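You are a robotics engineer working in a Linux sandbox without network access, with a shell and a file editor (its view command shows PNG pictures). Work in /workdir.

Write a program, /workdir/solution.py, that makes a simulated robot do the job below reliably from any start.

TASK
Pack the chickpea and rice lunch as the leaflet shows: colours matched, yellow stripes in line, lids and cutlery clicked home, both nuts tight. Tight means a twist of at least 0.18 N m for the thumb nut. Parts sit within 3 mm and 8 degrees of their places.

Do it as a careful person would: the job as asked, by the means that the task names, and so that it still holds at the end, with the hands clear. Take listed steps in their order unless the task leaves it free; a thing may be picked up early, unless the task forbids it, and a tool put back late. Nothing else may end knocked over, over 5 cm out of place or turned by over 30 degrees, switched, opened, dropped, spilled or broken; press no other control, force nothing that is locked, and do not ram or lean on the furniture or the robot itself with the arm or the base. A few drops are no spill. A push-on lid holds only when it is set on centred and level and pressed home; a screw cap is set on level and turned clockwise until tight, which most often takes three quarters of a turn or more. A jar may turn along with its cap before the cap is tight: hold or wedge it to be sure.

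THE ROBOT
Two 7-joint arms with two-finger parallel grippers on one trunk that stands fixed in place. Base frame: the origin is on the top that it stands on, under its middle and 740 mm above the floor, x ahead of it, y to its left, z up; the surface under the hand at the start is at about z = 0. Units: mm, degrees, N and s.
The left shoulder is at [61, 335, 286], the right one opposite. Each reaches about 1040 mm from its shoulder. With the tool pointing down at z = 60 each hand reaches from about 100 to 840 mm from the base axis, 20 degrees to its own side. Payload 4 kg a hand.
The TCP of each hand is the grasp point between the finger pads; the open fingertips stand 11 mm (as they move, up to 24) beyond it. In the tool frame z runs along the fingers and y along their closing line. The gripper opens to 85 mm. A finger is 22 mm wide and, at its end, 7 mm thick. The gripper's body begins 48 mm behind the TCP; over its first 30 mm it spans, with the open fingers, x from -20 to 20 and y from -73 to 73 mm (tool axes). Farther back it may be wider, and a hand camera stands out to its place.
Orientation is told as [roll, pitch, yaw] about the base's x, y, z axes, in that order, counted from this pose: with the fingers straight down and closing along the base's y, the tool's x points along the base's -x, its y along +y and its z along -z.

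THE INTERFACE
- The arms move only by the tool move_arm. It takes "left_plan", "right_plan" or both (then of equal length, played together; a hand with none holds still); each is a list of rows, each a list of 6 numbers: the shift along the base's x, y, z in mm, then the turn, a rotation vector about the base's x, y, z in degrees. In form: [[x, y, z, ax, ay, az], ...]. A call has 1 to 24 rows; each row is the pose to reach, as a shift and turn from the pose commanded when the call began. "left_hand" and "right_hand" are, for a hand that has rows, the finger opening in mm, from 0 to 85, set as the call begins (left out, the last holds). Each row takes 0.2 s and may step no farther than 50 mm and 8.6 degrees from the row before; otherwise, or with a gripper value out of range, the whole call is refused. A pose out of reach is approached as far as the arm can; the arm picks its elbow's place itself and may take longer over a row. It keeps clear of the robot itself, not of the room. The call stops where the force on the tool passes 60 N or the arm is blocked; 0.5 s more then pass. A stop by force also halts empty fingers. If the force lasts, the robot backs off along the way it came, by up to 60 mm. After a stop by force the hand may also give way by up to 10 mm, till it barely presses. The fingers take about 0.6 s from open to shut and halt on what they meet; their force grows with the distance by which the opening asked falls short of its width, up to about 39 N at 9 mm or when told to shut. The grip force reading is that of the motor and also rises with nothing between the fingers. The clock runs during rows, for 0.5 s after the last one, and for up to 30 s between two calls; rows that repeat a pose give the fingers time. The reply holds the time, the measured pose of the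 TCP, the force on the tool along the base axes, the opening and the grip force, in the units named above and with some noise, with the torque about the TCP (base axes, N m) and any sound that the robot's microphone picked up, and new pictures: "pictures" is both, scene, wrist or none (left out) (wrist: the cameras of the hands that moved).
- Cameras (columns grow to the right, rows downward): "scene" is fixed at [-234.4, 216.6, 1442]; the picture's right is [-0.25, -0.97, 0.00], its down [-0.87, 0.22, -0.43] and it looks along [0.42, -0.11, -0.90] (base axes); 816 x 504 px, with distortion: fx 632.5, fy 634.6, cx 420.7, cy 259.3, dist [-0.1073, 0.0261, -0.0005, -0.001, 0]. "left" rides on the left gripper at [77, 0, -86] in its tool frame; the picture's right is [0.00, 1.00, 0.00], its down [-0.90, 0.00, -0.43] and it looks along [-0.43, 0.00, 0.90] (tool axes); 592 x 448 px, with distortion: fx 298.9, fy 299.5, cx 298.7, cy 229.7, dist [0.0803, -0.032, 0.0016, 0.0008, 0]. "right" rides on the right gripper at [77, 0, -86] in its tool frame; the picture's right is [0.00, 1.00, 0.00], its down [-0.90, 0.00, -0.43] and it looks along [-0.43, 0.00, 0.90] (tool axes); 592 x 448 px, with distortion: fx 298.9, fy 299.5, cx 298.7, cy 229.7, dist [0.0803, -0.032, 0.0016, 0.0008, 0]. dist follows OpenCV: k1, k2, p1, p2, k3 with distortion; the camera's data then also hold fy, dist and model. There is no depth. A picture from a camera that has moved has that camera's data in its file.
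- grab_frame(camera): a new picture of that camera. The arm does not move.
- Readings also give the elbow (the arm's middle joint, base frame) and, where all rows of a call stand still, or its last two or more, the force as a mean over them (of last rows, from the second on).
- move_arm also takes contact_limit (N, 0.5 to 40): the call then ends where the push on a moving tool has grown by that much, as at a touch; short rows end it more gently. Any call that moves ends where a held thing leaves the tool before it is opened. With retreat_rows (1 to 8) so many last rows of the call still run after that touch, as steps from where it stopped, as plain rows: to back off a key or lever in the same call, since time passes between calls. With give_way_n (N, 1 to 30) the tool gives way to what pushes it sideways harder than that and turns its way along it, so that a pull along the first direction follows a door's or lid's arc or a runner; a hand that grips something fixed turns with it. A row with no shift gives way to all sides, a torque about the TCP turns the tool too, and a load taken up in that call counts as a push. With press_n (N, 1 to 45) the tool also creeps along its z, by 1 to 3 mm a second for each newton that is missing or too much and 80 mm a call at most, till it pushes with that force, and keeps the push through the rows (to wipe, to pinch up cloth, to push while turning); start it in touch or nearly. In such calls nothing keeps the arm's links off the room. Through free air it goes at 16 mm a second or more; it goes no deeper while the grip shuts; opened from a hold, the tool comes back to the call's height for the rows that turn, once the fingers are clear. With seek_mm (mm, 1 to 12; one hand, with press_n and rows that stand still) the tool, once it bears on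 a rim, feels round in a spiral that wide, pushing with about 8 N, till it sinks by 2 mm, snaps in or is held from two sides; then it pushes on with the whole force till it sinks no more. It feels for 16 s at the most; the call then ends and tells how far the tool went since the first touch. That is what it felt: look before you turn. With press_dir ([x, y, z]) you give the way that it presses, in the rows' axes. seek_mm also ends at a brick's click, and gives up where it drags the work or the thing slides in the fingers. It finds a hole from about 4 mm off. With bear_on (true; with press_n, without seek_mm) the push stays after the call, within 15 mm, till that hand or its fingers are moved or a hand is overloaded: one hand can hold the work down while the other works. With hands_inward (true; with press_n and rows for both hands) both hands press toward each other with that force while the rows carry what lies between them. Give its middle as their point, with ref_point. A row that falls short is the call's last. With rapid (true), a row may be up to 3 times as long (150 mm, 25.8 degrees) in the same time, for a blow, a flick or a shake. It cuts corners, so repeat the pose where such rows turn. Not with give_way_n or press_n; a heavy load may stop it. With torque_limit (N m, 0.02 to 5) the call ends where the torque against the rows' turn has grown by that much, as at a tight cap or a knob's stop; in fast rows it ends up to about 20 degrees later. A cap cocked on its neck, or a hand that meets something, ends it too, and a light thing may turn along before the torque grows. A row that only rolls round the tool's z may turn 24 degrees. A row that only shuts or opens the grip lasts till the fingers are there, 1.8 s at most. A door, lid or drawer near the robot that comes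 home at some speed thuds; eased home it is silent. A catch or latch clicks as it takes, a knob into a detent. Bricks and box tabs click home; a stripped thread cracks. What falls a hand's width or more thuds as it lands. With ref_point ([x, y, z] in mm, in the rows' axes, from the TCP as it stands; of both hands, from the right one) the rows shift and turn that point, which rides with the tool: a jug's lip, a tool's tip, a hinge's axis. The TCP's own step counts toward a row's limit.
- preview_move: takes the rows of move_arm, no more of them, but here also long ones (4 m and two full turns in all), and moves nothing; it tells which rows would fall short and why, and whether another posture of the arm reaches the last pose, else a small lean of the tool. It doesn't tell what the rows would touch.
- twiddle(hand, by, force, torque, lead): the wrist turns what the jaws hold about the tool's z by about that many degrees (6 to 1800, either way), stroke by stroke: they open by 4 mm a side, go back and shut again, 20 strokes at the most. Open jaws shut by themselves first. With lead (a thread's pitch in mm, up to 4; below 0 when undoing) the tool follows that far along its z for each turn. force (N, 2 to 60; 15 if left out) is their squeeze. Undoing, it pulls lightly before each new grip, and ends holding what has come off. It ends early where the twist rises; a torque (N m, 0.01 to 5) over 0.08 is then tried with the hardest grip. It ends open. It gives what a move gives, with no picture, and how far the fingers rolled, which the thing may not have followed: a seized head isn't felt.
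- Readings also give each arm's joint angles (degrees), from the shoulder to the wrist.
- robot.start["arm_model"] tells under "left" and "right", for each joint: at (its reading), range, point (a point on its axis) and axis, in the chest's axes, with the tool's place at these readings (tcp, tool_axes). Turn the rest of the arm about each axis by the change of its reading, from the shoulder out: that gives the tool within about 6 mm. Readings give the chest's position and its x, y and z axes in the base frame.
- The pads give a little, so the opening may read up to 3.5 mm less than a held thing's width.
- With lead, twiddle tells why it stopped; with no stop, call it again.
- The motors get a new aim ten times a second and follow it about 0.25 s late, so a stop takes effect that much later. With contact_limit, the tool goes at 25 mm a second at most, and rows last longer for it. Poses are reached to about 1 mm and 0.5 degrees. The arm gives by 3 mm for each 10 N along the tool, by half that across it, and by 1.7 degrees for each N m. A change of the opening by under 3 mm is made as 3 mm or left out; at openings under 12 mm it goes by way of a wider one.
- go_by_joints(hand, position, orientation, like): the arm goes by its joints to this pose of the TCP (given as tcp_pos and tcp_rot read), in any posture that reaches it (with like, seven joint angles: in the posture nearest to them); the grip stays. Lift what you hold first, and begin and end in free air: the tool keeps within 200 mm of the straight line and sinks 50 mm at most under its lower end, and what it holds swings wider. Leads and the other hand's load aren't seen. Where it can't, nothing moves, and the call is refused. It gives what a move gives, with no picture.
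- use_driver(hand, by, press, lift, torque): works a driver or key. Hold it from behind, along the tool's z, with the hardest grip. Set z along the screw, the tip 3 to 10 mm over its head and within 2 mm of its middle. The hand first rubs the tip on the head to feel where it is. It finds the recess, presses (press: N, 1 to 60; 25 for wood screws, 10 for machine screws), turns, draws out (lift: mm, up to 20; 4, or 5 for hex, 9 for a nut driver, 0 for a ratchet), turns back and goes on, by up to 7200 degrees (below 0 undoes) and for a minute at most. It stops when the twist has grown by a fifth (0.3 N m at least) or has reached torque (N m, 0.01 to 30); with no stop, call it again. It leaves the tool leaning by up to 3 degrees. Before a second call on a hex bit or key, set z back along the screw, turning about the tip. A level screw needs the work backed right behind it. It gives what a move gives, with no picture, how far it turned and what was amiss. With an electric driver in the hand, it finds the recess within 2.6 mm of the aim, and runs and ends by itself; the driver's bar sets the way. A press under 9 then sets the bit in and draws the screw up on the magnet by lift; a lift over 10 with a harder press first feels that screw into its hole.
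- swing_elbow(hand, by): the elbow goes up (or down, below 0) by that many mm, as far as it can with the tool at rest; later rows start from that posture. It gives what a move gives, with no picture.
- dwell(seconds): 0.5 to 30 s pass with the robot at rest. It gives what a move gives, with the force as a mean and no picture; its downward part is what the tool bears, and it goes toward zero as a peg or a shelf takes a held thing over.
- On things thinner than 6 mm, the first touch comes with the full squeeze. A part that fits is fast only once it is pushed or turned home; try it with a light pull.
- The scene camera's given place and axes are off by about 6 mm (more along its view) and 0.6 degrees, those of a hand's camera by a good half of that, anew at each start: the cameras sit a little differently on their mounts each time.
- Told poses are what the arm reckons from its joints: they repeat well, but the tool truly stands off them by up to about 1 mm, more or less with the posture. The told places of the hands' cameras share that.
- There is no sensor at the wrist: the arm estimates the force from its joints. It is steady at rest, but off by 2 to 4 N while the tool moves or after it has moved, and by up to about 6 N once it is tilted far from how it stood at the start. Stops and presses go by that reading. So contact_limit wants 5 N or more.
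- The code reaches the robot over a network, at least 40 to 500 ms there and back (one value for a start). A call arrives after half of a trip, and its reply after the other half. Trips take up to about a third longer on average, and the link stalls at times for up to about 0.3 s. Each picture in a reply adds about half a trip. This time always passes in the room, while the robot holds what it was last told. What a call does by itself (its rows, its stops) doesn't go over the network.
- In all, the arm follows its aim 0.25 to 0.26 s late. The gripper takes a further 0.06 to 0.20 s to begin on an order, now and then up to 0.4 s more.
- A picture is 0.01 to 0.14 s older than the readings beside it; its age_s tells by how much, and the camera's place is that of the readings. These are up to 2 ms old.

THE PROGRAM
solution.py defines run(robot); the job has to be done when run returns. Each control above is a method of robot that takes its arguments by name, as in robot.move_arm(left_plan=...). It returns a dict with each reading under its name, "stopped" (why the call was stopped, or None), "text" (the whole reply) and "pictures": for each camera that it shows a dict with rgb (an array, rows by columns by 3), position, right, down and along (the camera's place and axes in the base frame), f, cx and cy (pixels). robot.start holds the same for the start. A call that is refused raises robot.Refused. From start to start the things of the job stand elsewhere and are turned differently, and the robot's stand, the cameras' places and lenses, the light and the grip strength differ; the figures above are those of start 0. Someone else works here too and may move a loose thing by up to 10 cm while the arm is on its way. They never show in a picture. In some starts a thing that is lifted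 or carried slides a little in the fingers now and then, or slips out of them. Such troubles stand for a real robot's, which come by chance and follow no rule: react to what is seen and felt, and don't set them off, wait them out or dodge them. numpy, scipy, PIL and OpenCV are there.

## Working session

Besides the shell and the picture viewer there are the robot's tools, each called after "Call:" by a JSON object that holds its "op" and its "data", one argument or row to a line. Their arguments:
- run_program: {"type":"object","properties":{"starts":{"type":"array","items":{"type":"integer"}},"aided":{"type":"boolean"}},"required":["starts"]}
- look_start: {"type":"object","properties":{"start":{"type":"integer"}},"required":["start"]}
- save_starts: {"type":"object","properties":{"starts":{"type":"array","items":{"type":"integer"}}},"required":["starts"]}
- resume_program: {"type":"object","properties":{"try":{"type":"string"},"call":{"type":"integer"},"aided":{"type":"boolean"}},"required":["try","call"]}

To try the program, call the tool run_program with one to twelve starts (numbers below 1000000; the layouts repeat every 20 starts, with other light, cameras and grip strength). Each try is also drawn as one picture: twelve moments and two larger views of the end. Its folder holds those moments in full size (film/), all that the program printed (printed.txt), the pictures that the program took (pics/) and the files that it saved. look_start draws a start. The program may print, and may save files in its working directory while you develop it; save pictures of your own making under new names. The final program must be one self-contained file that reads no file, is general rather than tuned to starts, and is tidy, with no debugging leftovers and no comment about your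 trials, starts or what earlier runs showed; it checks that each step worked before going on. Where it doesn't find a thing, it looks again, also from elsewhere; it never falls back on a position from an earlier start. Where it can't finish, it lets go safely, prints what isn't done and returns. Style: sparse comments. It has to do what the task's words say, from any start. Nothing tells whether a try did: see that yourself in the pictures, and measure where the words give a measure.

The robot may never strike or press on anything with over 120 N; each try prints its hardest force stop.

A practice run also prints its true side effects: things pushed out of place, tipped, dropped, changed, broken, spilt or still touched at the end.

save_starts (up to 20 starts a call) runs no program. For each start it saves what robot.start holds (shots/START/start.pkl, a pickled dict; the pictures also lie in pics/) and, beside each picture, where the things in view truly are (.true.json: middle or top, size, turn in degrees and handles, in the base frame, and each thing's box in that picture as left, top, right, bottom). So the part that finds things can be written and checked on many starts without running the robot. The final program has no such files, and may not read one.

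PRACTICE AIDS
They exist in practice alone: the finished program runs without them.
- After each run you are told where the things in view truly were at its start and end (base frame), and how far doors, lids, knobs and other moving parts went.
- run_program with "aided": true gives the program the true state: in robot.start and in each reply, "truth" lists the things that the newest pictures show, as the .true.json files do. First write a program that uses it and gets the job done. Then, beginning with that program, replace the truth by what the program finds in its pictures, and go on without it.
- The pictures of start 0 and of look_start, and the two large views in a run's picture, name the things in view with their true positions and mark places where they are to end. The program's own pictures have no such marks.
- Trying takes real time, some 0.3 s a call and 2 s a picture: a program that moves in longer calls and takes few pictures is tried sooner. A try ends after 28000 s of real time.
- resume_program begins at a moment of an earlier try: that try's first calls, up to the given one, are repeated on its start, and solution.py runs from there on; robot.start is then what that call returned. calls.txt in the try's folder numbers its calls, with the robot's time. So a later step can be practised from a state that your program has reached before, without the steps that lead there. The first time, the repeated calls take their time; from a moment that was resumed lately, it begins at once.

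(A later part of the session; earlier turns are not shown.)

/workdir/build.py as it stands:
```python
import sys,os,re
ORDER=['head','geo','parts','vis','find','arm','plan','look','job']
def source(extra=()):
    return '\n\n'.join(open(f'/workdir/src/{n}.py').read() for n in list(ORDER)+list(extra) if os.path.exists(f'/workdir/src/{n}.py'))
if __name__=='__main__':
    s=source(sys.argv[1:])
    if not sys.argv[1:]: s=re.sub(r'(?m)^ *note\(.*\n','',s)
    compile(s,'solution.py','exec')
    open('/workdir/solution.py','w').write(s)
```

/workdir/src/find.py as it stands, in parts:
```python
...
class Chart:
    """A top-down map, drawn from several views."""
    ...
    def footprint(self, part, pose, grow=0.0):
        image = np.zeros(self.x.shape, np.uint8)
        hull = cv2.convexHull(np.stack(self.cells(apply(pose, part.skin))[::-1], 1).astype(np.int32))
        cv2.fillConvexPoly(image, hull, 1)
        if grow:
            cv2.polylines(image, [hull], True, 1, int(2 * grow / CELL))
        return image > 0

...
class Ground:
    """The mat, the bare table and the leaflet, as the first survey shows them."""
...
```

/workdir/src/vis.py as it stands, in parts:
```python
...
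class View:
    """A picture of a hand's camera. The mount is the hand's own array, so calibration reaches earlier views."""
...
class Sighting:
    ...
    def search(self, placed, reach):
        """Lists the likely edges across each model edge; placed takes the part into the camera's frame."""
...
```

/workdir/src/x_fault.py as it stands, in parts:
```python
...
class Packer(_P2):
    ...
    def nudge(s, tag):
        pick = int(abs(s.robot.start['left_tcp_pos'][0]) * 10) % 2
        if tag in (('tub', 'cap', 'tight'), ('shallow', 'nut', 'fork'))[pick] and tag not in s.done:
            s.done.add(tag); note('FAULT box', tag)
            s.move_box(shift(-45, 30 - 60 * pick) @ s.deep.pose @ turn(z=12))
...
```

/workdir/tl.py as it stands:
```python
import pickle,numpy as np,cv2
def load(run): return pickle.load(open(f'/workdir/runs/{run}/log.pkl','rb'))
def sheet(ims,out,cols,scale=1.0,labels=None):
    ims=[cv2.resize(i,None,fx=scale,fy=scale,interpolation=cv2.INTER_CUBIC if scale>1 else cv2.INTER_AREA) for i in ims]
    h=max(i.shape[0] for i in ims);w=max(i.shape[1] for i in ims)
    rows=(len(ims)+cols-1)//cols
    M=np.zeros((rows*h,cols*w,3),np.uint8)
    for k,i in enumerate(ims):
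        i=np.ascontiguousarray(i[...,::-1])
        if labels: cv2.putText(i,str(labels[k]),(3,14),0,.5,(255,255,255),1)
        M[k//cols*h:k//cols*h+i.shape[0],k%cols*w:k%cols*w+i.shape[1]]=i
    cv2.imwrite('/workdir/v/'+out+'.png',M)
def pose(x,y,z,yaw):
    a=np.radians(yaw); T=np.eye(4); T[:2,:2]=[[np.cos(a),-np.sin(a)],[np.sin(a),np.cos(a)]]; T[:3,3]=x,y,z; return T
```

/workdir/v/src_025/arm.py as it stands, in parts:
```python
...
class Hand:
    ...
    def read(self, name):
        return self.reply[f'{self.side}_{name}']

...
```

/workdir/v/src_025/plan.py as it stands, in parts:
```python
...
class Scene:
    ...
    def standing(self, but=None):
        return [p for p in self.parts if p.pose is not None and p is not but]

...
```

Call:
{"op": "run_program", "data": {
  "starts": [80,81,82,83,84,68,69,72,76]
}}

```text
start 80: the program ran to its end; ended at 1343 s after 582 calls; force stops 0; side effects: none; picture: runs/026_start80/film.png
truly, at the start (base frame, mm): deep lunch tier middle [473.0, 60.0, 70.0], turned -90.0 degrees; rice tub middle [333.0, 495.0, 29.0], turned -30.0 degrees; chickpea tub middle [536.0, 249.0, 29.0], turned 96.0 degrees; shallow lunch tier middle [535.0, 394.0, 28.0], turned -166.0 degrees; cilantro pot middle [380.0, -239.0, 21.0], turned 98.0 degrees; lemon pot middle [321.0, -27.0, 21.0], turned 116.0 degrees; yogurt pot middle [369.0, -338.0, 21.0], turned -103.0 degrees; chili pot middle [375.0, 99.0, 21.0], turned 12.0 degrees; lunch box cover middle [475.0, -240.0, 24.0], turned -90.0 degrees; rice tub lid middle [202.0, 119.0, 12.0], turned 46.0 degrees; chickpea tub lid middle [218.0, 320.0, 12.0], turned -121.0 degrees; green pot cap middle [276.0, -160.0, 12.0], turned 37.0 degrees;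 yellow pot cap middle [178.0, -234.0, 10.0], turned 119.0 degrees; blue pot cap middle [281.0, -397.0, 9.0], turned 151.0 degrees; orange pot cap middle [183.0, -133.0, 10.0], turned -23.0 degrees; lunch spoon middle [210.0, -7.0, 12.0], turned 165.0 degrees
truly, at the end (base frame, mm): deep lunch tier middle [473.0, 60.0, 70.0], turned -90.0 degrees; shallow lunch tier middle [473.0, 60.0, 90.0], turned -90.0 degrees; cilantro pot middle [447.0, 105.0, 87.0], turned 114.0 degrees; lemon pot middle [447.0, 15.0, 87.0], turned 122.0 degrees; yogurt pot middle [499.0, 105.0, 87.0], turned 106.0 degrees; chili pot middle [499.0, 15.0, 87.0], turned -6.0 degrees; lunch box cover middle [475.0, -240.0, 24.0], turned -90.0 degrees; chickpea tub lid middle [472.0, 18.0, 54.0], turned 90.0 degrees; yellow pot cap middle [178.0, -234.0, 10.0], turned 119.0 degrees; blue pot cap middle [281.0, -397.0, 9.0], turned 151.0 degrees; orange pot cap middle [183.0, -133.0, 10.0], turned -23.0 degrees; lunch spoon middle [210.0, -7.0, 12.0], turned 165.0 degrees; lunch fork middle [350.0, 262.0, 12.0], turned 92.0 degrees; thumb nut middle [497.0, -85.0, 14.0], turned 92.0 degrees; thumb nut middle [181.0, 236.0, 8.0], turned 141.0 degrees; leaflet middle [-150.0, 773.0, 363.0], turned 180.0 degrees
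Giving up: the orange cap could not be packed.
Not done: the cover is not packed; the orange cap is not packed; the blue cap is not packed; the yellow cap is not packed; the green cap is not packed

start 81: the program ran to its end; ended at 2424 s after 960 calls; force stops 0; side effects: none; picture: runs/026_start81/film.png
truly, at the start (base frame, mm): deep lunch tier middle [473.0, 160.0, 70.0], turned -90.0 degrees; chickpea tub middle [237.0, 468.0, 29.0], turned -83.0 degrees; shallow lunch tier middle [549.0, 442.0, 28.0], turned -6.0 degrees; cilantro pot middle [260.0, -62.0, 21.0], turned -76.0 degrees; lemon pot middle [284.0, 270.0, 21.0], turned 123.0 degrees; yogurt pot middle [177.0, -68.0, 19.0], turned -69.0 degrees; chili pot middle [276.0, -171.0, 21.0], turned 41.0 degrees; lunch box cover middle [473.0, -154.0, 24.0], turned -90.0 degrees; rice tub lid middle [197.0, 85.0, 12.0], turned -87.0 degrees; chickpea tub lid middle [305.0, 373.0, 12.0], turned -92.0 degrees; green pot cap middle [364.0, 156.0, 12.0], turned -91.0 degrees; yellow pot cap middle [207.0, -135.0, 12.0], turned 165.0 degrees; blue pot cap middle [194.0, 16.0, 12.0], turned -173.0 degrees; orange pot cap middle [339.0, -244.0, 12.0], turned 34.0 degrees; lunch spoon middle [208.0, 178.0, 12.0], turned 7.0 degrees; lunch fork middle [315.0, 141.0, 12.0], turned -90.0 degrees
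truly, at the end (base frame, mm): deep lunch tier middle [473.0, 160.0, 70.0], turned -90.0 degrees; rice tub middle [304.0, 63.0, 33.0], turned -165.0 degrees; chickpea tub middle [237.0, 468.0, 29.0], turned -83.0 degrees; shallow lunch tier middle [549.0, 442.0, 28.0], turned -6.0 degrees; cilantro pot middle [260.0, -62.0, 21.0], turned -76.0 degrees; lemon pot middle [284.0, 270.0, 21.0], turned 123.0 degrees; yogurt pot middle [177.0, -68.0, 19.0], turned -69.0 degrees; chili pot middle [276.0, -171.0, 21.0], turned 41.0 degrees; lunch box cover middle [473.0, -154.0, 24.0], turned -90.0 degrees; rice tub lid middle [197.0, 85.0, 12.0], turned -87.0 degrees; chickpea tub lid middle [305.0, 373.0, 12.0], turned -92.0 degrees; green pot cap middle [364.0, 156.0, 12.0], turned -91.0 degrees; yellow pot cap middle [207.0, -135.0, 12.0], turned 165.0 degrees; blue pot cap middle [194.0, 16.0, 12.0], turned -173.0 degrees; orange pot cap middle [339.0, -244.0, 12.0], turned 34.0 degrees; lunch spoon middle [208.0, 178.0, 12.0], turned 7.0 degrees
Giving up: the white tub could not be packed.
Not done: the shallow is not packed; the cover is not packed; the white lid is not packed; the red lid is not packed; the white tub is not packed; the

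start 82: the program ran to its end; ended at 1576 s after 652 calls; force stops 0; side effects: none; picture: runs/026_start82/film.png
truly, at the start (base frame, mm): deep lunch tier middle [473.0, 160.0, 70.0], turned -90.0 degrees; rice tub middle [342.0, 559.0, 29.0], turned -124.0 degrees; chickpea tub middle [195.0, 458.0, 29.0], turned 15.0 degrees; shallow lunch tier middle [499.0, 439.0, 28.0], turned -99.0 degrees; cilantro pot middle [359.0, -62.0, 21.0], turned 23.0 degrees; lemon pot middle [367.0, 141.0, 21.0], turned 82.0 degrees; yogurt pot middle [278.0, -135.0, 21.0], turned 153.0 degrees; chili pot middle [275.0, -293.0, 18.0], turned 86.0 degrees; lunch box cover middle [475.0, -140.0, 24.0], turned -90.0 degrees; rice tub lid middle [187.0, 354.0, 12.0], turned 90.0 degrees; chickpea tub lid middle [242.0, 268.0, 12.0], turned -106.0 degrees; green pot cap middle [178.0, -198.0, 10.0], turned -149.0 degrees; yellow pot cap middle [337.0, -249.0, 12.0], turned -25.0 degrees; blue pot cap middle [198.0, -275.0, 10.0], turned 153.0 degrees; orange pot cap middle [264.0, -11.0, 12.0], turned 9.0 degrees; lunch spoon middle [220.0, 183.0, 12.0], turned -168.0 degrees
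truly, at the end (base frame, mm): deep lunch tier middle [473.0, 160.0, 70.0], turned -90.0 degrees; shallow lunch tier middle [474.0, 160.0, 90.0], turned -90.0 degrees; cilantro pot middle [448.0, 204.0, 87.0], turned 155.0 degrees; lemon pot middle [449.0, 115.0, 87.0], turned -155.0 degrees; yogurt pot middle [500.0, 205.0, 87.0], turned -63.0 degrees; chili pot middle [500.0, 114.0, 87.0], turned 148.0 degrees; lunch box cover middle [475.0, -140.0, 24.0], turned -90.0 degrees; green pot cap middle [178.0, -198.0, 10.0], turned -149.0 degrees; yellow pot cap middle [505.0, 374.0, 12.0], turned 65.0 degrees; blue pot cap middle [198.0, -275.0, 10.0], turned 153.0 degrees; orange pot cap middle [264.0, -11.0, 12.0], turned 9.0 degrees; lunch spoon middle [220.0, 183.0, 12.0], turned -168.0 degrees; lunch fork middle [378.0, 245.0, 12.0], turned -80.0 degrees; thumb nut middle [561.0, 240.0, 14.0], turned -176.0 degrees; thumb nut middle [206.0, 59.0, 14.0], turned 151.0 degrees; brown carton left wall middle [115.0, -807.0, 9.0], turned to 2.0 degrees (shut 90.0, open 0.0)
truly, parts that move: brown carton left wall turns from 90 (shut) to 0 (open) degrees: 2 at the start, 2 to 2 on the way, 2 at the end
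Giving up: the orange cap could not be packed.
Not done: the cover is not packed; the orange cap is not packed; the blue cap is not packed; the yellow cap is not packed; the green cap is not packed

start 83: the program ran to its end; ended at 902 s after 383 calls; force stops 0; side effects: none; picture: runs/026_start83/film.png
truly, at the start (base frame, mm): deep lunch tier middle [473.0, 160.0, 70.0], turned -90.0 degrees; rice tub middle [277.0, 572.0, 29.0], turned -121.0 degrees; chickpea tub middle [181.0, 373.0, 28.0], turned 54.0 degrees; shallow lunch tier middle [556.0, 509.0, 28.0], turned 171.0 degrees; cilantro pot middle [226.0, -156.0, 21.0], turned -174.0 degrees; lemon pot middle [383.0, 187.0, 21.0], turned 0.0 degrees; yogurt pot middle [344.0, -267.0, 21.0], turned -176.0 degrees; chili pot middle [182.0, 175.0, 19.0], turned -3.0 degrees; lunch box cover middle [475.0, -140.0, 24.0], turned -90.0 degrees; rice tub lid middle [305.0, 285.0, 12.0], turned -92.0 degrees; chickpea tub lid middle [305.0, 373.0, 12.0], turned -92.0 degrees; green pot cap middle [249.0, 29.0, 12.0], turned -173.0 degrees; yellow pot cap middle [184.0, -272.0, 9.0], turned -82.0 degrees; blue pot cap middle [318.0, -81.0, 12.0], turned 118.0 degrees; orange pot cap middle [187.0, -80.0, 11.0], turned 74.0 degrees; lunch spoon middle [259.0, 163.0, 12.0], turned 90.0 degrees
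truly, at the end (base frame, mm): deep lunch tier middle [473.0, 160.0, 70.0], turned -90.0 degrees; rice tub middle [474.0, 202.0, 33.0], turned -90.0 degrees; chickpea tub middle [473.0, 118.0, 33.0], turned -90.0 degrees; shallow lunch tier middle [355.0, 425.0, 28.0], turned -60.0 degrees; cilantro pot middle [226.0, -156.0, 21.0], turned -174.0 degrees; lemon pot middle [383.0, 187.0, 21.0], turned 0.0 degrees; yogurt pot middle [344.0, -267.0, 21.0], turned -176.0 degrees; chili pot middle [182.0, 175.0, 19.0], turned -3.0 degrees; lunch box cover middle [475.0, -140.0, 24.0], turned -90.0 degrees; rice tub lid middle [474.0, 202.0, 54.0], turned -90.0 degrees; chickpea tub lid middle [473.0, 118.0, 54.0], turned -90.0 degrees; green pot cap middle [249.0, 29.0, 12.0], turned -173.0 degrees; yellow pot cap middle [184.0, -272.0, 9.0], turned -82.0 degrees; blue pot cap middle [318.0, -81.0, 12.0], turned 118.0 degrees; orange pot cap middle [187.0, -80.0, 11.0], turned 74.0 degrees; lunch spoon middle [259.0, 163.0, 12.0], turned 90.0 degrees
Giving up: the shallow could not be packed.
Not done: the shallow is not packed; the cover is not packed; the orange cap is not packed; the blue cap is not packed; the yellow cap is not packed;

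start 84: the program ran to its end; ended at 839 s after 393 calls; force stops 0; side effects: none; picture: runs/026_start84/film.png
truly, at the start (base frame, mm): deep lunch tier middle [464.0, 151.0, 70.0], turned -89.0 degrees; rice tub middle [300.0, 574.0, 29.0], turned 36.0 degrees; chickpea tub middle [351.0, 459.0, 29.0], turned 86.0 degrees; shallow lunch tier middle [497.0, 420.0, 28.0], turned -101.0 degrees; cilantro pot middle [344.0, -186.0, 21.0], turned 10.0 degrees; lemon pot middle [389.0, -39.0, 21.0], turned -71.0 degrees; yogurt pot middle [335.0, -103.0, 21.0], turned 116.0 degrees; chili pot middle [192.0, -18.0, 21.0], turned -4.0 degrees; lunch box cover middle [466.0, -212.0, 24.0], turned -97.0 degrees; rice tub lid middle [187.0, 306.0, 12.0], turned -35.0 degrees; chickpea tub lid middle [327.0, 327.0, 12.0], turned -129.0 degrees; green pot cap middle [182.0, -171.0, 11.0], turned -45.0 degrees; yellow pot cap middle [276.0, -302.0, 10.0], turned 75.0 degrees; blue pot cap middle [254.0, -86.0, 12.0], turned -89.0 degrees; orange pot cap middle [180.0, 54.0, 11.0], turned 70.0 degrees; lunch spoon middle [213.0, 155.0, 12.0], turned -31.0 degrees
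truly, at the end (base frame, mm): deep lunch tier middle [464.0, 151.0, 70.0], turned -89.0 degrees; rice tub middle [464.0, 193.0, 33.0], turned -89.0 degrees; chickpea tub middle [464.0, 109.0, 33.0], turned -89.0 degrees; shallow lunch tier middle [430.0, 374.0, 28.0], turned 180.0 degrees; cilantro pot middle [344.0, -186.0, 21.0], turned 10.0 degrees; lemon pot middle [389.0, -39.0, 21.0], turned -71.0 degrees; yogurt pot middle [335.0, -103.0, 21.0], turned 116.0 degrees; chili pot middle [192.0, -18.0, 21.0], turned -4.0 degrees; lunch box cover middle [466.0, -212.0, 24.0], turned -97.0 degrees; rice tub lid middle [464.0, 193.0, 54.0], turned -89.0 degrees; chickpea tub lid middle [464.0, 109.0, 54.0], turned -89.0 degrees; green pot cap middle [182.0, -171.0, 11.0], turned -45.0 degrees; yellow pot cap middle [276.0, -302.0, 10.0], turned 75.0 degrees; blue pot cap middle [254.0, -86.0, 12.0], turned -89.0 degrees; orange pot cap middle [180.0, 54.0, 11.0], turned 70.0 degrees; lunch spoon middle [213.0, 155.0, 12.0], turned -31.0 degrees
Giving up: the shallow could not be packed.
Not done: the shallow is not packed; the cover is not packed; the orange cap is not packed; the blue cap is not packed; the yellow cap is not packed;

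start 68: the program ran to its end; ended at 1293 s after 554 calls; force stops 0; side effects: none; picture: runs/026_start68/film.png
truly, at the start (base frame, mm): deep lunch tier middle [475.0, 191.0, 70.0], turned -90.0 degrees; rice tub middle [275.0, 621.0, 29.0], turned 134.0 degrees; chickpea tub middle [334.0, 471.0, 29.0], turned -35.0 degrees; shallow lunch tier middle [515.0, 526.0, 28.0], turned -100.0 degrees; cilantro pot middle [352.0, -137.0, 21.0], turned 4.0 degrees; lemon pot middle [419.0, 28.0, 21.0], turned -150.0 degrees; yogurt pot middle [361.0, -202.0, 21.0], turned 138.0 degrees; chili pot middle [219.0, -298.0, 15.0], turned -124.0 degrees; lunch box cover middle [480.0, -174.0, 24.0], turned -97.0 degrees; rice tub lid middle [179.0, 201.0, 10.0], turned 7.0 degrees; chickpea tub lid middle [181.0, 447.0, 11.0], turned -84.0 degrees; green pot cap middle [193.0, -2.0, 12.0], turned 12.0 degrees; yellow pot cap middle [194.0, 99.0, 12.0], turned -120.0 degrees; blue pot cap middle [348.0, -25.0, 12.0], turned -62.0 degrees; orange pot cap middle [261.0, -3.0, 12.0], turned -9.0 degrees; lunch spoon middle [257.0, 172.0, 12.0], turned -90.0 degrees
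truly, at the end (base frame, mm): deep lunch tier middle [476.0, 191.0, 70.0], turned -90.0 degrees; shallow lunch tier middle [476.0, 191.0, 90.0], turned -90.0 degrees; cilantro pot middle [451.0, 236.0, 87.0], turned 93.0 degrees; lemon pot middle [450.0, 146.0, 87.0], turned -163.0 degrees; yogurt pot middle [502.0, 236.0, 87.0], turned -85.0 degrees; chili pot middle [502.0, 146.0, 87.0], turned 8.0 degrees; lunch box cover middle [480.0, -174.0, 24.0], turned -97.0 degrees; green pot cap middle [457.0, 425.0, 12.0], turned 130.0 degrees; yellow pot cap middle [194.0, 99.0, 12.0], turned -120.0 degrees; blue pot cap middle [348.0, -25.0, 12.0], turned -62.0 degrees; orange pot cap middle [261.0, -3.0, 12.0], turned -9.0 degrees; lunch spoon middle [257.0, 172.0, 12.0], turned -90.0 degrees; lunch fork middle [357.0, 140.0, 12.0], turned -72.0 degrees; thumb nut middle [565.0, 284.0, 14.0], turned -78.0 degrees; thumb nut middle [390.0, 321.0, 14.0], turned 90.0 degrees; leaflet middle [-150.0, 876.0, 363.0], turned -179.0 degrees
Giving up: the orange cap could not be packed.
Not done: the cover is not packed; the orange cap is not packed; the blue cap is not packed; the yellow cap is not packed; the green cap is not packed

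start 69: the program ran to its end; ended at 271 s after 130 calls; force stops 0; side effects: none; picture: runs/026_start69/film.png
truly, at the start (base frame, mm): deep lunch tier middle [473.0, 160.0, 70.0], turned -90.0 degrees; rice tub middle [328.0, 626.0, 27.0], turned 136.0 degrees; chickpea tub middle [182.0, 305.0, 28.0], turned 51.0 degrees; shallow lunch tier middle [520.0, 456.0, 28.0], turned 167.0 degrees; cilantro pot middle [323.0, -178.0, 21.0], turned -177.0 degrees; lemon pot middle [377.0, 0.0, 21.0], turned 160.0 degrees; yogurt pot middle [343.0, -253.0, 21.0], turned -26.0 degrees; chili pot middle [178.0, -158.0, 19.0], turned 138.0 degrees; lunch box cover middle [475.0, -140.0, 24.0], turned -90.0 degrees; rice tub lid middle [305.0, 285.0, 12.0], turned -92.0 degrees; chickpea tub lid middle [252.0, 482.0, 12.0], turned -102.0 degrees; green pot cap middle [183.0, 66.0, 10.0], turned -103.0 degrees; yellow pot cap middle [240.0, -254.0, 12.0], turned 104.0 degrees; blue pot cap middle [179.0, -15.0, 10.0], turned 27.0 degrees; orange pot cap middle [330.0, -66.0, 12.0], turned -169.0 degrees; lunch spoon middle [253.0, 108.0, 12.0], turned 78.0 degrees
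truly, at the end (base frame, mm): deep lunch tier middle [448.0, 165.0, 70.0], turned -80.0 degrees; rice tub middle [550.0, 204.0, 29.0], turned 160.0 degrees; chickpea tub middle [182.0, 305.0, 28.0], turned 51.0 degrees; shallow lunch tier middle [520.0, 456.0, 28.0], turned 167.0 degrees; cilantro pot middle [323.0, -178.0, 21.0], turned -177.0 degrees; lemon pot middle [377.0, 0.0, 21.0], turned 160.0 degrees; yogurt pot middle [343.0, -253.0, 21.0], turned -26.0 degrees; chili pot middle [178.0, -158.0, 19.0], turned 138.0 degrees; lunch box cover middle [475.0, -140.0, 24.0], turned -90.0 degrees; rice tub lid middle [305.0, 285.0, 12.0], turned -92.0 degrees; chickpea tub lid middle [252.0, 482.0, 12.0], turned -102.0 degrees; green pot cap middle [183.0, 66.0, 10.0], turned -103.0 degrees; yellow pot cap middle [240.0, -254.0, 12.0], turned 104.0 degrees; blue pot cap middle [179.0, -15.0, 10.0], turned 27.0 degrees; orange pot cap middle [330.0, -66.0, 12.0], turned -169.0 degrees; lunch spoon middle [253.0, 108.0, 12.0], turned 78.0 degrees
Giving up: the left arm did not get through.
Not done: the shallow is not packed; the cover is not packed; the white lid is not packed; the red lid is not packed; the white tub is not packed; the

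start 72: the program ran to its end; ended at 464 s after 229 calls; force stops 0; side effects: none; picture: runs/026_start72/film.png
truly, at the start (base frame, mm): deep lunch tier middle [473.0, 160.0, 70.0], turned -90.0 degrees; chickpea tub middle [172.0, 220.0, 27.0], turned 8.0 degrees; shallow lunch tier middle [521.0, 399.0, 28.0], turned 3.0 degrees; cilantro pot middle [384.0, -171.0, 21.0], turned 178.0 degrees; lemon pot middle [363.0, -229.0, 21.0], turned -60.0 degrees; yogurt pot middle [297.0, -296.0, 18.0], turned 81.0 degrees; chili pot middle [373.0, 71.0, 21.0], turned 7.0 degrees; lunch box cover middle [481.0, -178.0, 24.0], turned 89.0 degrees; rice tub lid middle [278.0, 499.0, 12.0], turned -88.0 degrees; chickpea tub lid middle [266.0, 392.0, 12.0], turned -4.0 degrees; green pot cap middle [198.0, 15.0, 12.0], turned -59.0 degrees; yellow pot cap middle [188.0, -298.0, 9.0], turned -16.0 degrees; blue pot cap middle [205.0, -73.0, 12.0], turned -142.0 degrees; orange pot cap middle [176.0, -164.0, 9.0], turned -51.0 degrees; lunch spoon middle [211.0, 100.0, 12.0], turned 5.0 degrees; lunch fork middle [315.0, 141.0, 12.0], turned -90.0 degrees
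truly, at the end (base frame, mm): deep lunch tier middle [473.0, 160.0, 70.0], turned -90.0 degrees; rice tub middle [474.0, 201.0, 33.0], turned -90.0 degrees; chickpea tub middle [473.0, 119.0, 33.0], turned -90.0 degrees; shallow lunch tier middle [343.0, 122.0, 52.0], turned -97.0 degrees; cilantro pot middle [384.0, -171.0, 21.0], turned 178.0 degrees; lemon pot middle [363.0, -229.0, 21.0], turned -60.0 degrees; yogurt pot middle [297.0, -296.0, 18.0], turned 81.0 degrees; lunch box cover middle [481.0, -178.0, 24.0], turned 89.0 degrees; rice tub lid middle [474.0, 201.0, 54.0], turned -90.0 degrees; chickpea tub lid middle [473.0, 119.0, 54.0], turned -90.0 degrees; green pot cap middle [198.0, 15.0, 12.0], turned -59.0 degrees; yellow pot cap middle [188.0, -298.0, 9.0], turned -16.0 degrees; blue pot cap middle [205.0, -73.0, 12.0], turned -142.0 degrees; orange pot cap middle [176.0, -164.0, 9.0], turned -51.0 degrees; lunch spoon middle [211.0, 100.0, 12.0], turned 5.0 degrees; lunch fork middle [289.0, 143.0, 12.0], turned -98.0 degrees
Giving up: the shallow could not be packed.
Not done: the shallow is not packed; the cover is not packed; the orange cap is not packed; the blue cap is not packed; the yellow cap is not packed;

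start 76: the program ran to its end; ended at 943 s after 402 calls; force stops 0; side effects: none; picture: runs/026_start76/film.png
truly, at the start (base frame, mm): deep lunch tier middle [473.0, 110.0, 70.0], turned -90.0 degrees; rice tub middle [401.0, 562.0, 28.0], turned 40.0 degrees; chickpea tub middle [184.0, 411.0, 28.0], turned 153.0 degrees; shallow lunch tier middle [501.0, 362.0, 28.0], turned -42.0 degrees; cilantro pot middle [350.0, -233.0, 21.0], turned -15.0 degrees; lemon pot middle [375.0, -3.0, 21.0], turned -70.0 degrees; yogurt pot middle [193.0, -169.0, 21.0], turned -84.0 degrees; chili pot middle [369.0, 156.0, 21.0], turned -109.0 degrees; lunch box cover middle [475.0, -190.0, 24.0], turned -90.0 degrees; rice tub lid middle [305.0, 235.0, 12.0], turned -92.0 degrees; chickpea tub lid middle [305.0, 323.0, 12.0], turned -92.0 degrees; green pot cap middle [370.0, 85.0, 12.0], turned -153.0 degrees; yellow pot cap middle [238.0, -337.0, 10.0], turned 58.0 degrees; blue pot cap middle [187.0, 103.0, 11.0], turned -59.0 degrees; orange pot cap middle [260.0, -201.0, 12.0], turned -90.0 degrees; lunch spoon middle [309.0, -102.0, 12.0], turned -124.0 degrees
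truly, at the end (base frame, mm): deep lunch tier middle [473.0, 110.0, 70.0], turned -90.0 degrees; rice tub middle [473.0, 152.0, 33.0], turned 90.0 degrees; chickpea tub middle [474.0, 68.0, 33.0], turned 90.0 degrees; shallow lunch tier middle [430.0, 325.0, 28.0], turned -1.0 degrees; cilantro pot middle [350.0, -233.0, 21.0], turned -15.0 degrees; lemon pot middle [375.0, -3.0, 21.0], turned -70.0 degrees; yogurt pot middle [193.0, -169.0, 21.0], turned -84.0 degrees; chili pot middle [369.0, 156.0, 21.0], turned -109.0 degrees; lunch box cover middle [475.0, -190.0, 24.0], turned -90.0 degrees; rice tub lid middle [473.0, 152.0, 54.0], turned -90.0 degrees; chickpea tub lid middle [474.0, 68.0, 54.0], turned 90.0 degrees; green pot cap middle [370.0, 85.0, 12.0], turned -153.0 degrees; yellow pot cap middle [238.0, -337.0, 10.0], turned 58.0 degrees; blue pot cap middle [187.0, 103.0, 11.0], turned -59.0 degrees; orange pot cap middle [260.0, -201.0, 12.0], turned -90.0 degrees; lunch spoon middle [309.0, -102.0, 12.0], turned -124.0 degrees
Giving up: the shallow could not be packed.
Not done: the shallow is not packed; the cover is not packed; the orange cap is not packed; the blue cap is not packed; the yellow cap is not packed;
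```

```bash
cd /workdir; python3 build.py x_log; for s in 80 81 83 69 72; do echo "## $s"; grep -A24 FAULT runs/026_start$s/log.txt | grep -v "^  view\|^held\|^grip\|^before\|^measure\|^  call" | cut -c1-150 | head -14; done; grep -h "TROUBLE" runs/026_*/log.txt | sort | uniq -c | sort -rn | head
```

```text
## 80
FAULT box tub
hold 0.62 (0.04 0.00 -0.06) 0.64 (0.21 -0.01 -0.42) 0.05 0.68
box [424.6 89.8 6.0 y-78.5 t0.0] [-0.3 -3.2 -0.0 y-0.6 t0.0] 0.05
TROUBLE the box is not where it was
put down red tub [554.9 203.6 53.7 y-89.9 t0.1]
find box [473.2 59.9 6.0 y-89.9 t0.0] 0.73
===== red tub 2.06 left [0.0 21.0 47.8 y-90.0 t0.0] 0.00 True
hold 0.58 (-0.09 -0.02 0.01) 0.59 (-1.03 -0.04 0.08) 0.86 0.71
box [472.1 60.4 6.0 y-89.9 t0.0] [-0.5 -1.1 -0.0 y0.0 t0.0] 0.70
hold 0.53 (-0.02 0.02 -0.06) 0.55 (-1.63 -0.04 -0.54) 1.57 0.61
box [472.1 60.6 6.0 y-89.9 t0.0] [-0.2 -0.0 0.0 y-0.0 t0.0] 0.59
guide deep [0.0 -0.0 0.0 y-0.0 t0.0] 0.59
--
FAULT box cap
## 81
FAULT box tub
hold 0.58 (-0.73 0.05 0.10) 0.64 (-1.63 0.10 1.39) 0.96 0.71
box [428.1 188.2 6.0 y-77.4 t0.0] [1.5 -0.2 0.0 y0.5 t0.0] 0.06
TROUBLE the box is not where it was
put down white tub [337.1 -10.6 53.9 y30.1 t0.1]
find box [473.2 159.7 6.0 y-89.8 t0.0] 0.76
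===== white tub 2.06 left [0.0 21.0 47.8 y90.0 t0.0] 0.00 True
TROUBLE the white tub slipped out of the fingers
## 83
FAULT box shallow
hold 0.66 (-0.09 0.11 -0.03) 0.68 (-0.17 0.10 -0.01) 0.25 0.69
box [428.5 130.1 6.0 y-78.6 t0.0] [-0.5 0.2 0.0 y-0.6 t0.0] 0.07
TROUBLE the box is not where it was
put down shallow [403.8 453.3 50.1 y-60.0 t0.1]
find box [291.8 485.2 6.0 y-22.7 t0.0] 0.14
TROUBLE the box is nowhere to be seen
find box [289.9 481.2 6.0 y-18.8 t0.0] 0.14
TROUBLE the box is nowhere to be seen
find box [351.3 418.0 6.0 y-53.7 t0.0] 0.15
TROUBLE the box is nowhere to be seen
find box [298.7 476.8 6.0 y-16.6 t0.0] 0.14
TROUBLE the box is nowhere to be seen
find box [351.2 417.6 6.0 y-53.3 t0.0] 0.15
## 69
FAULT box tub
hold 0.66 (-0.02 0.00 -0.09) 0.68 (0.11 0.01 -0.65) 0.11 0.77
box [428.7 193.2 6.0 y-78.0 t0.0] [-2.8 1.4 -0.0 y-0.0 t0.0] 0.10
TROUBLE the box is not where it was
put down white tub [533.7 250.4 54.0 y179.6 t0.2]
TROUBLE the left arm did not get through
put down white tub [533.7 250.4 54.0 y179.6 t0.2]
TROUBLE the left arm did not get through
put down white tub [566.0 243.2 54.0 y59.6 t0.2]
TROUBLE the left arm did not get through
put down white tub [566.0 243.2 54.0 y59.6 t0.2]
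TROUBLE the left arm did not get through
put down white tub [544.0 206.8 54.0 y-120.4 t0.2]
cpu 27.52
## 72
FAULT box shallow
hold 0.64 (0.08 -0.09 -0.03) 0.65 (0.07 -0.11 -0.09) 0.07 0.66
box [428.5 130.1 6.0 y-76.7 t0.0] [0.9 0.6 -0.0 y1.2 t0.0] 0.09
TROUBLE the box is not where it was
TROUBLE there is no room to put the shallow down
TROUBLE there is no room to put the shallow down
TROUBLE there is no room to put the shallow down
TROUBLE there is no room to put the shallow down
TROUBLE there is no room to put the shallow down
TROUBLE there is no room to put the shallow down
TROUBLE there is no room to put the shallow down
TROUBLE there is no room to put the shallow down
TROUBLE there is no room to put the shallow down
TROUBLE there is no room to put the shallow down
    174 TROUBLE the box is nowhere to be seen
     30 TROUBLE there is no room to put the shallow down
     26 TROUBLE the white tub is nowhere to be seen
     12 TROUBLE the box is not where it was
      4 TROUBLE the white tub slipped out of the fingers
      4 TROUBLE the left arm did not get through
      2 TROUBLE the white tub is not between the fingers
      1 TROUBLE the red tub is not between the fingers
      1 TROUBLE the red lid slipped out of the fingers
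```

```bash
cd /workdir; sed -n '/^=====/,$p' runs/026_start81/log.txt | head -60 | cut -c1-170; grep -B3 -A3 "slipped" runs/026_start{80,82,83,84,68,72,76}/log.txt | grep -v "^--" | cut -c10-170 | head -40
```

```text
===== white tub 2.06 left [0.0 -21.0 47.8 y90.0 t0.0] 0.00 True
  view 26 call 81 left [295.4 602.4 163.7 y-113.5 t4.1] (-0.03 -0.07 -0.05) [-40, 20, 15, 112, -9, 52, -6]
  view 27 call 83 left [317.5 652.0 110.0 y-114.0 t4.2] (-0.16 -0.32 -0.04) [-44, 31, 13, 106, -12, 48, -1]
measure white tub [304.9 620.8 5.2 y156.1 t4.2] 0.78 [304.9 623.5 6.0 y156.2 t0.0] 0.62 False
  view 28 call 89 left [313.9 643.4 51.1 y-114.0 t4.3] (0.20 -0.11 -0.28) [-45, 37, 12, 111, -15, 38, 0]
before [-0.3 -0.4 -0.1 y-0.1 t0.0] 0.68 False 0.37
grip white tub 52.10 40.30 [0.5, 1.1, -0.2]
  view 29 call 90 left [314.0 643.8 51.4 y-114.0 t4.3] (0.30 0.29 0.02) [-45, 37, 12, 110, -15, 38, 0]
held (0.17 0.23 0.08)
FAULT box tub
  view 30 call 93 left [381.0 223.2 204.1 y-167.8 t0.3] (0.10 0.23 0.04) [12, 12, -7, 114, 1, 54, -32]
hold 0.58 (-0.73 0.05 0.10) 0.64 (-1.63 0.10 1.39) 0.96 0.71
box [428.1 188.2 6.0 y-77.4 t0.0] [1.5 -0.2 0.0 y0.5 t0.0] 0.06
TROUBLE the box is not where it was
put down white tub [337.1 -10.6 53.9 y30.1 t0.1]
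  view 31 call 102 left [427.9 189.9 330.0 y88.4 t0.2] (-0.03 0.08 0.00) [-5, 14, -33, 88, 8, 80, 63]
  view 32 call 105 left [428.0 190.1 330.2 y-131.6 t0.4] (0.02 0.18 0.10) [12, 12, -11, 89, 2, 79, -71]
find box [473.2 159.7 6.0 y-89.8 t0.0] 0.76
===== white tub 2.06 left [0.0 21.0 47.8 y90.0 t0.0] 0.00 True
  view 33 call 108 left [411.9 33.0 164.0 y30.2 t0.4] (-0.16 -0.03 0.10) [6, 41, -56, 95, 38, 64, 77]
  view 34 call 111 left [362.6 4.3 113.4 y30.7 t0.1] (-0.25 -0.22 -0.23) [32, 34, -22, 102, 17, 47, 87]
measure white tub [354.4 -0.4 5.4 y-59.5 t0.6] 0.89 [354.0 -0.6 6.0 y-59.5 t0.0] 0.87 True
  view 35 call 117 left [372.5 9.7 54.0 y30.6 t0.1] (0.44 -0.36 0.22) [32, 40, -20, 105, 20, 39, 86]
before [-0.1 0.0 0.0 y-0.1 t0.0] 0.68 False 0.61
grip white tub 52.10 41.30 [1.3, -0.6, 1.8]
  view 36 call 118 left [372.5 9.7 54.4 y30.6 t0.2] (0.44 -0.36 0.62) [32, 40, -20, 104, 20, 39, 86]
held (0.27 -0.04 0.55)
  call 121 move_arm stopped in row 20 (left hand): the held thing left the tool; the commanded pose is now the measured one ['heard: thud']
TROUBLE the white tub slipped out of the fingers
  view 37 call 123 left [418.4 98.5 269.7 y76.4 t0.1] (-0.10 -0.05 -0.15) [22, 19, -14, 91, 5, 70, 66]
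  view 38 call 126 left [418.7 98.4 269.8 y-143.6 t0.3] (0.05 -0.10 -0.10) [41, 18, 11, 92, -4, 70, -66]
  view 39 call 129 left [359.9 520.3 330.4 y60.3 t0.3] (-0.05 0.15 0.20) [-27, 6, 6, 96, -1, 78, 153]
  view 40 call 131 left [569.9 390.1 330.0 y59.9 t0.1] (-0.05 0.05 0.00) [-6, 28, 2, 65, -1, 87, 128]
  view 41 call 133 left [329.9 290.1 329.9 y60.0 t0.1] (-0.05 0.05 -0.05) [4, -5, -4, 107, 0, 78, 112]
  view 42 call 135 left [329.8 60.0 330.0 y60.0 t0.1] (-0.10 0.00 0.00) [27, 11, -22, 90, 4, 79, 71]
  view 43 call 137 left [570.1 140.3 330.4 y60.0 t0.1] (0.05 0.15 0.20) [14, 34, -14, 56, 8, 91, 95]
  view 44 call 143 right [330.3 -320.6 329.4 y-59.9 t0.1] (0.15 -0.30 -0.30) [-14, -5, -14, 107, -1, 78, 120]
  view 45 call 145 right [570.1 -239.9 329.8 y-59.9 t0.1] (0.05 0.05 -0.10) [1, 30, -17, 63, 8, 88, 104]
  view 46 call 147 right [549.9 -9.8 329.9 y-60.0 t0.2] (-0.05 0.10 -0.05) [27, 42, -17, 43, 11, 97, 82]
  view 47 call 149 right [330.4 -100.5 329.7 y-60.0 t0.1] (0.20 -0.25 -0.15) [21, 8, -22, 95, 3, 78, 77]
located white tub None
TROUBLE the white tub is nowhere to be seen
  view 48 call 152 right [418.6 98.6 269.8 y160.5 t0.2] (0.00 -0.00 -0.10) [52, 36, 4, 63, -3, 82, -68]
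  view 49 call 155 right [418.4 98.5 270.3 y-59.5 t0.2] (-0.10 -0.05 0.15) [37, 38, -27, 62, 17, 83, 60]
  view 50 call 161 left [330.5 579.7 329.6 y90.1 t0.2] (0.25 -0.15 -0.20) [-42, 8, 1, 94, 0, 78, 133]
  view 51 call 163 left [540.4 450.0 330.0 y90.1 t0.2] (0.20 0.00 0.00) [-18, 26, -6, 69, 3, 85, 102]
  view 52 call 165 left [299.8 349.7 329.5 y90.1 t0.0] (-0.10 -0.15 -0.25) [-16, -9, -9, 110, -1, 79, 97]
  view 53 call 167 left [300.2 119.9 330.1 y90.1 t0.1] (0.10 -0.05 0.05) [7, 3, -36, 100, 2, 78, 47]
  view 54 call 169 left [540.1 200.6 329.9 y90.1 t0.1] (0.05 0.30 -0.05) [-1, 29, -28, 68, 13, 87, 65]
  view 55 call 175 right [300.1 -259.6 329.8 y-89.9 t0.2] (0.05 0.20 -0.10) [-10, -8, -21, 109, -3, 78, 79]
  view 56 call 177 right [540.7 -179.4 330.0 y-89.9 t0.1] (0.35 0.30 0.00) [4, 29, -23, 66, 11, 87, 64]
  view 57 call 179 right [519.4 50.0 330.3 y-90.0 t0.1] (-0.30 0.00 0.15) [33, 44, -22, 38, 15, 99, 44]
  view 58 call 181 right [300.6 -40.3 329.5 y-90.0 t0.1] (0.30 -0.15 -0.25) [28, 11, -27, 91, 5, 79, 34]
located white tub None
TROUBLE the white tub is nowhere to be seen
  view 59 call 183 right [418.8 98.9 270.8 y160.5 t0.1] (0.10 0.15 0.40) [49, 36, -2, 62, 1, 82, -70]
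  view 60 call 186 right [418.4 98.8 270.3 y-59.5 t0.2] (-0.10 0.10 0.15) [34, 40, -34, 62, 22, 84, 56]
  view 61 call 192 left [285.2 640.2 330.2 y119.7 t0.1] (0.10 0.10 0.10) [-59, 10, -6, 90, 1, 79, 113]
  view 62 call 194 left [494.6 510.0 330.2 y119.7 t0.1] (-0.20 0.00 0.10) [-33, 23, -16, 74, 6, 84, 78]
  view 63 call 196 left [255.1 410.2 329.4 y120.2 t0.0] (0.05 0.10 -0.30) [-40, -14, -12, 113, -3, 80, 88]
start80/log.txt-  view 43 call 141 left [343.5 512.8 54.4 y-119.8 t0.3] (0.02 -0.06 0.60) [-10, 32, 32, 127, -36, 30, 10]
start80/log.txt-held (-0.27 0.08 0.58)
start80/log.txt-  call 144 move_arm stopped in row 7 (left hand): the held thing left the tool; the commanded pose is now the measured one []
start80/log.txt:TROUBLE the white tub slipped out of the fingers
start80/log.txt-  view 44 call 146 left [395.2 414.2 269.9 y123.4 t0.1] (0.03 0.05 -0.05) [0, 8, 16, 106, -2, 67, 74]
start80/log.txt-  view 45 call 149 left [394.9 414.2 270.2 y-96.9 t0.0] (-0.12 0.05 0.10) [11, 8, 29, 106, -4, 67, -64]
start80/log.txt-located white tub [381.3 493.3 6.2 y146.3 t0.9]
start82/log.txt-held (0.37 0.08 0.38)
start82/log.txt-FAULT box tub
start82/log.txt-  call 93 move_arm stopped in row 5 (left hand): the held thing left the tool; the commanded pose is now the measured one []
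start82/log.txt:TROUBLE the white tub slipped out of the fingers
start82/log.txt-  view 30 call 95 left [368.7 497.8 270.3 y138.2 t0.3] (0.22 -0.09 0.15) [-40, 9, -14, 104, 2, 67, 68]
start82/log.txt-  view 31 call 98 left [367.8 497.8 269.7 y-82.1 t0.3] (-0.23 -0.09 -0.15) [-26, 8, 3, 105, -1, 67, -68]
start82/log.txt-located white tub [343.9 550.1 8.0 y58.1 t0.1]
start82/log.txt-  view 52 call 175 left [355.1 495.1 54.1 y-89.9 t0.1] (-0.21 -0.49 0.27) [-33, 30, -5, 126, 6, 24, -67]
start82/log.txt-held (-0.16 0.16 0.27)
start82/log.txt-  call 178 move_arm stopped in row 10 (left hand): the held thing left the tool; the commanded pose is now the measured one []
start82/log.txt:TROUBLE the white tub slipped out of the fingers
start82/log.txt-  view 53 call 180 left [410.1 353.0 270.2 y113.1 t0.1] (0.11 0.02 0.10) [-45, 14, -50, 103, 11, 68, 59]
start82/log.txt-  view 54 call 183 left [409.6 352.8 269.4 y-107.2 t0.1] (-0.14 -0.08 -0.30) [-26, 10, -26, 104, 5, 67, -74]
start82/log.txt-located white tub [392.4 442.0 8.1 y166.6 t6.9]
start82/log.txt-  view 72 call 246 right [260.4 262.0 27.6 y-16.4 t0.4] (-0.36 -0.29 -0.06) [62, 61, -22, 62, 22, 61, 80]
start82/log.txt-held (-0.38 0.71 -0.09)
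start82/log.txt-  call 249 move_arm stopped in row 1 (right hand): the held thing left the tool; the commanded pose is now the measured one []
start82/log.txt:TROUBLE the red lid slipped out of the fingers
start82/log.txt-  view 73 call 252 right [240.0 268.3 270.2 y-176.7 t0.0] (-0.39 -0.23 0.10) [77, 48, 11, 41, -8, 92, -66]
start82/log.txt-  view 74 call 255 right [241.1 268.9 270.0 y-36.5 t0.2] (0.16 0.07 0.00) [69, 48, -13, 40, 10, 92, 66]
start82/log.txt-located red lid [243.5 266.8 6.0 y73.8 t0.4]
```

```bash
cd /workdir; grep -A22 "^121 " runs/026_start81/replies.txt | grep -i "^121\|left_tcp_pos\|heard" | cut -c1-200; for d in runs/02[0-6]_*; do grep -H "held thing left" $d/log.txt | while read l; do n=$(echo "$l" | sed 's/.*call \([0-9]*\) .*/\1/'); echo "$(basename $d) $(echo $l | sed 's/.*stopped in //; s/: the held.*one//') $(grep -A24 "^$n " $d/replies.txt | grep "_tcp_pos" | head -2 | tr '\n' ' ') $(grep -A1 "call $n " $d/log.txt | grep TROUBLE | cut -c12-24) $(grep -A4 "call $n " $d/log.txt | grep located | sed 's/.*\[/[/')"; done; done | sed 's/_tcp_pos//g'; python3 - <<'EOF'
import pickle,cv2
from tl import sheet
D=pickle.load(open('runs/026_start81/views.pkl','rb'))
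sheet([cv2.imdecode(D[i]['pic']['rgb'],1) for i in (37,38,42)],'a',3)
EOF
```

```text
121 move_arm {} => t: 307.1
left_tcp_pos: [409.9, 118.1, 210.9]
heard: thud
021_start33 row 13 (left hand) [] left: [359.3, 445.2, 93.0] right: [90.3, -790.3, 379.9]   red lid slip [326.7 464.5 4.8 y50.9 t4.3]
021_start33 row 7 (left hand) [] left: [295.5, 193.8, 57.3] right: [90.2, -790.4, 379.9]   fork slipped [317.8 187.7 4.6 y-16.1 t2.0]
022_start29 row 7 (left hand) [] left: [388.3, -197.0, 101.6] right: [420.0, -639.5, 380.2]   blue pot sli [364.9 -226.0 -3.8 y-1.1 t2.8]
022_start40 row 5 (left hand) [] left: [394.6, -211.9, 103.0] right: [90.1, -790.0, 379.7]   green pot sl [384.4 -231.2 3.5 y3.4 t2.6]
022_start51 row 6 (left hand) [] left: [191.0, -43.0, 96.1] right: [90.2, -789.7, 379.8]   fork slipped [153.8 -34.9 4.4 y148.1 t0.4]
023_start52 row 6 (left hand) [] left: [522.1, 460.9, 165.6] right: [89.8, -789.6, 380.2]   shallow slip [522.2 440.2 5.9 y9.0 t0.0]
023_start52 row 10 (left hand) [] left: [240.9, 28.9, 91.3] right: [89.8, -789.7, 380.2]   left arm did 
023_start52 row 1 (left hand) [] left: [476.9, -47.1, 46.9] right: [89.8, -789.7, 380.2]   orange cap s [477.7 -49.6 4.7 y-0.0 t6.6]
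023_start52 row 6 (left hand) [] left: [524.1, 373.1, 182.4] right: [89.8, -789.6, 380.3]   cover slippe [529.1 391.0 6.0 y154.5 t0.0]
023_start52 row 6 (left hand) [] left: [406.0, -24.8, 53.4] right: [89.8, -789.7, 380.2]   nut slipped  [405.9 -24.4 4.8 y0.2 t0.5]
026_start80 row 7 (left hand) [] left: [410.5, 428.9, 126.6] right: [419.8, -639.3, 380.2]   white tub sl [381.3 493.3 6.2 y146.3 t0.9]
026_start81 row 20 (left hand) ['heard: thud'] left: [409.9, 118.1, 210.9] right: [90.7, -790.0, 378.9]   white tub sl 
026_start82 row 5 (left hand) [] left: [387.1, 489.3, 121.7] right: [90.5, -790.2, 379.5]   white tub sl [343.9 550.1 8.0 y58.1 t0.1]
026_start82 row 10 (left hand) [] left: [424.1, 368.3, 190.2] right: [90.7, -790.1, 379.5]   white tub sl [392.4 442.0 8.1 y166.6 t6.9]
026_start82 row 1 (right hand) [] left: [91.3, 790.3, 379.4] right: [260.5, 262.4, 52.9]   red lid slip [243.5 266.8 6.0 y73.8 t0.4]grep: runs/024_start3/log.txt: No such file or directory
grep: runs/024_start4/log.txt: No such file or directory
```

View /workdir/v/a.png

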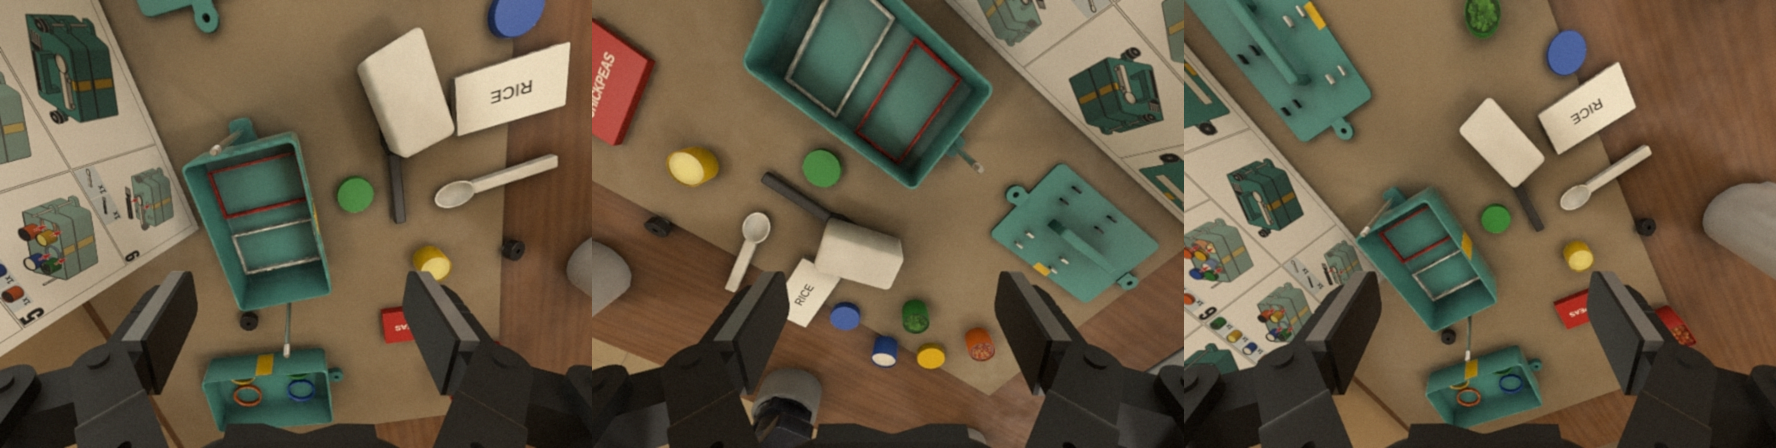

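```bash
cd /workdir; cat >> lib.py <<'EOF'
class R: 
    start=pickle.load(open('/workdir/shots/0/start.pkl','rb'))
def restore(run,k,keep=()):
    """Packer with the ground of the run's first survey and the state at view k."""
    D=pickle.load(open(f'/workdir/runs/{run}/views.pkl','rb'))
    def mk(d):
        v=View(dict(d['pic'],rgb=cv2.imdecode(d['pic']['rgb'],1)),d['tcp'],d['gap'],d['mount'],d['mat']); v.d=d; v.side=d['side']; return v
    J=Packer(R); J.ground=Ground(Chart([mk(d) for d in D[:9]])); J.fixtures+=J.ground.leaflet; d=D[k]; J.packed=[]
    for p,(n,pose,pk) in zip(J.parts,d['parts']):
        p.pose=pose
        if pk: J.packed.append(p)
    h=J.hands[d['side']=='right']; h.seen=mk(d); h.aim=h.pose=h.seen.tool; J.busy=h
    if d['load']: h.load=next(p for p in J.parts if p.name==d['load'] and p.pose is None); h.hold=d['hold']
    V=[mk(D[i]) for i in keep]
    for v in V: v.mount=next(u.mount for u in V if u.side==v.side)
    return J,h,V
EOF
grep -A1 "FAULT box shallow" runs/026_start72/log.txt | cut -c1-60; for s in 80 82 68 83 84 76; do echo $s $(grep -B2 -m1 -A0 "find box.* 0.[012][0-9]$" runs/026_start$s/log.txt | awk '/view/{print $2}'); done; python3 - <<'EOF'
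from lib import *
import re
L=open('runs/026_start72/log.txt').read(); k=int(re.search(r'FAULT box shallow\n  view (\d+)',L).group(1))
J,h,_=restore('026_start72',k); G=J.ground
im=np.stack([G.mat*90+G.bare*160,G.mat*90+G.bare*60,G.behind*160],-1).astype(np.uint8)
for p in J.standing(): im[G.chart.footprint(p,p.pose)]+=np.array([0,100,90],np.uint8)
sheet([im[::-1,::-1]],'a',1)
EOF
```

```text
FAULT box shallow
  view 64 call 223 left [417.7 113.0 198.2 y102.1 t0.3] (-0.
80 113 114
82 134 135
68 107 108
83 60 61
84 65 66
76 64 65
```

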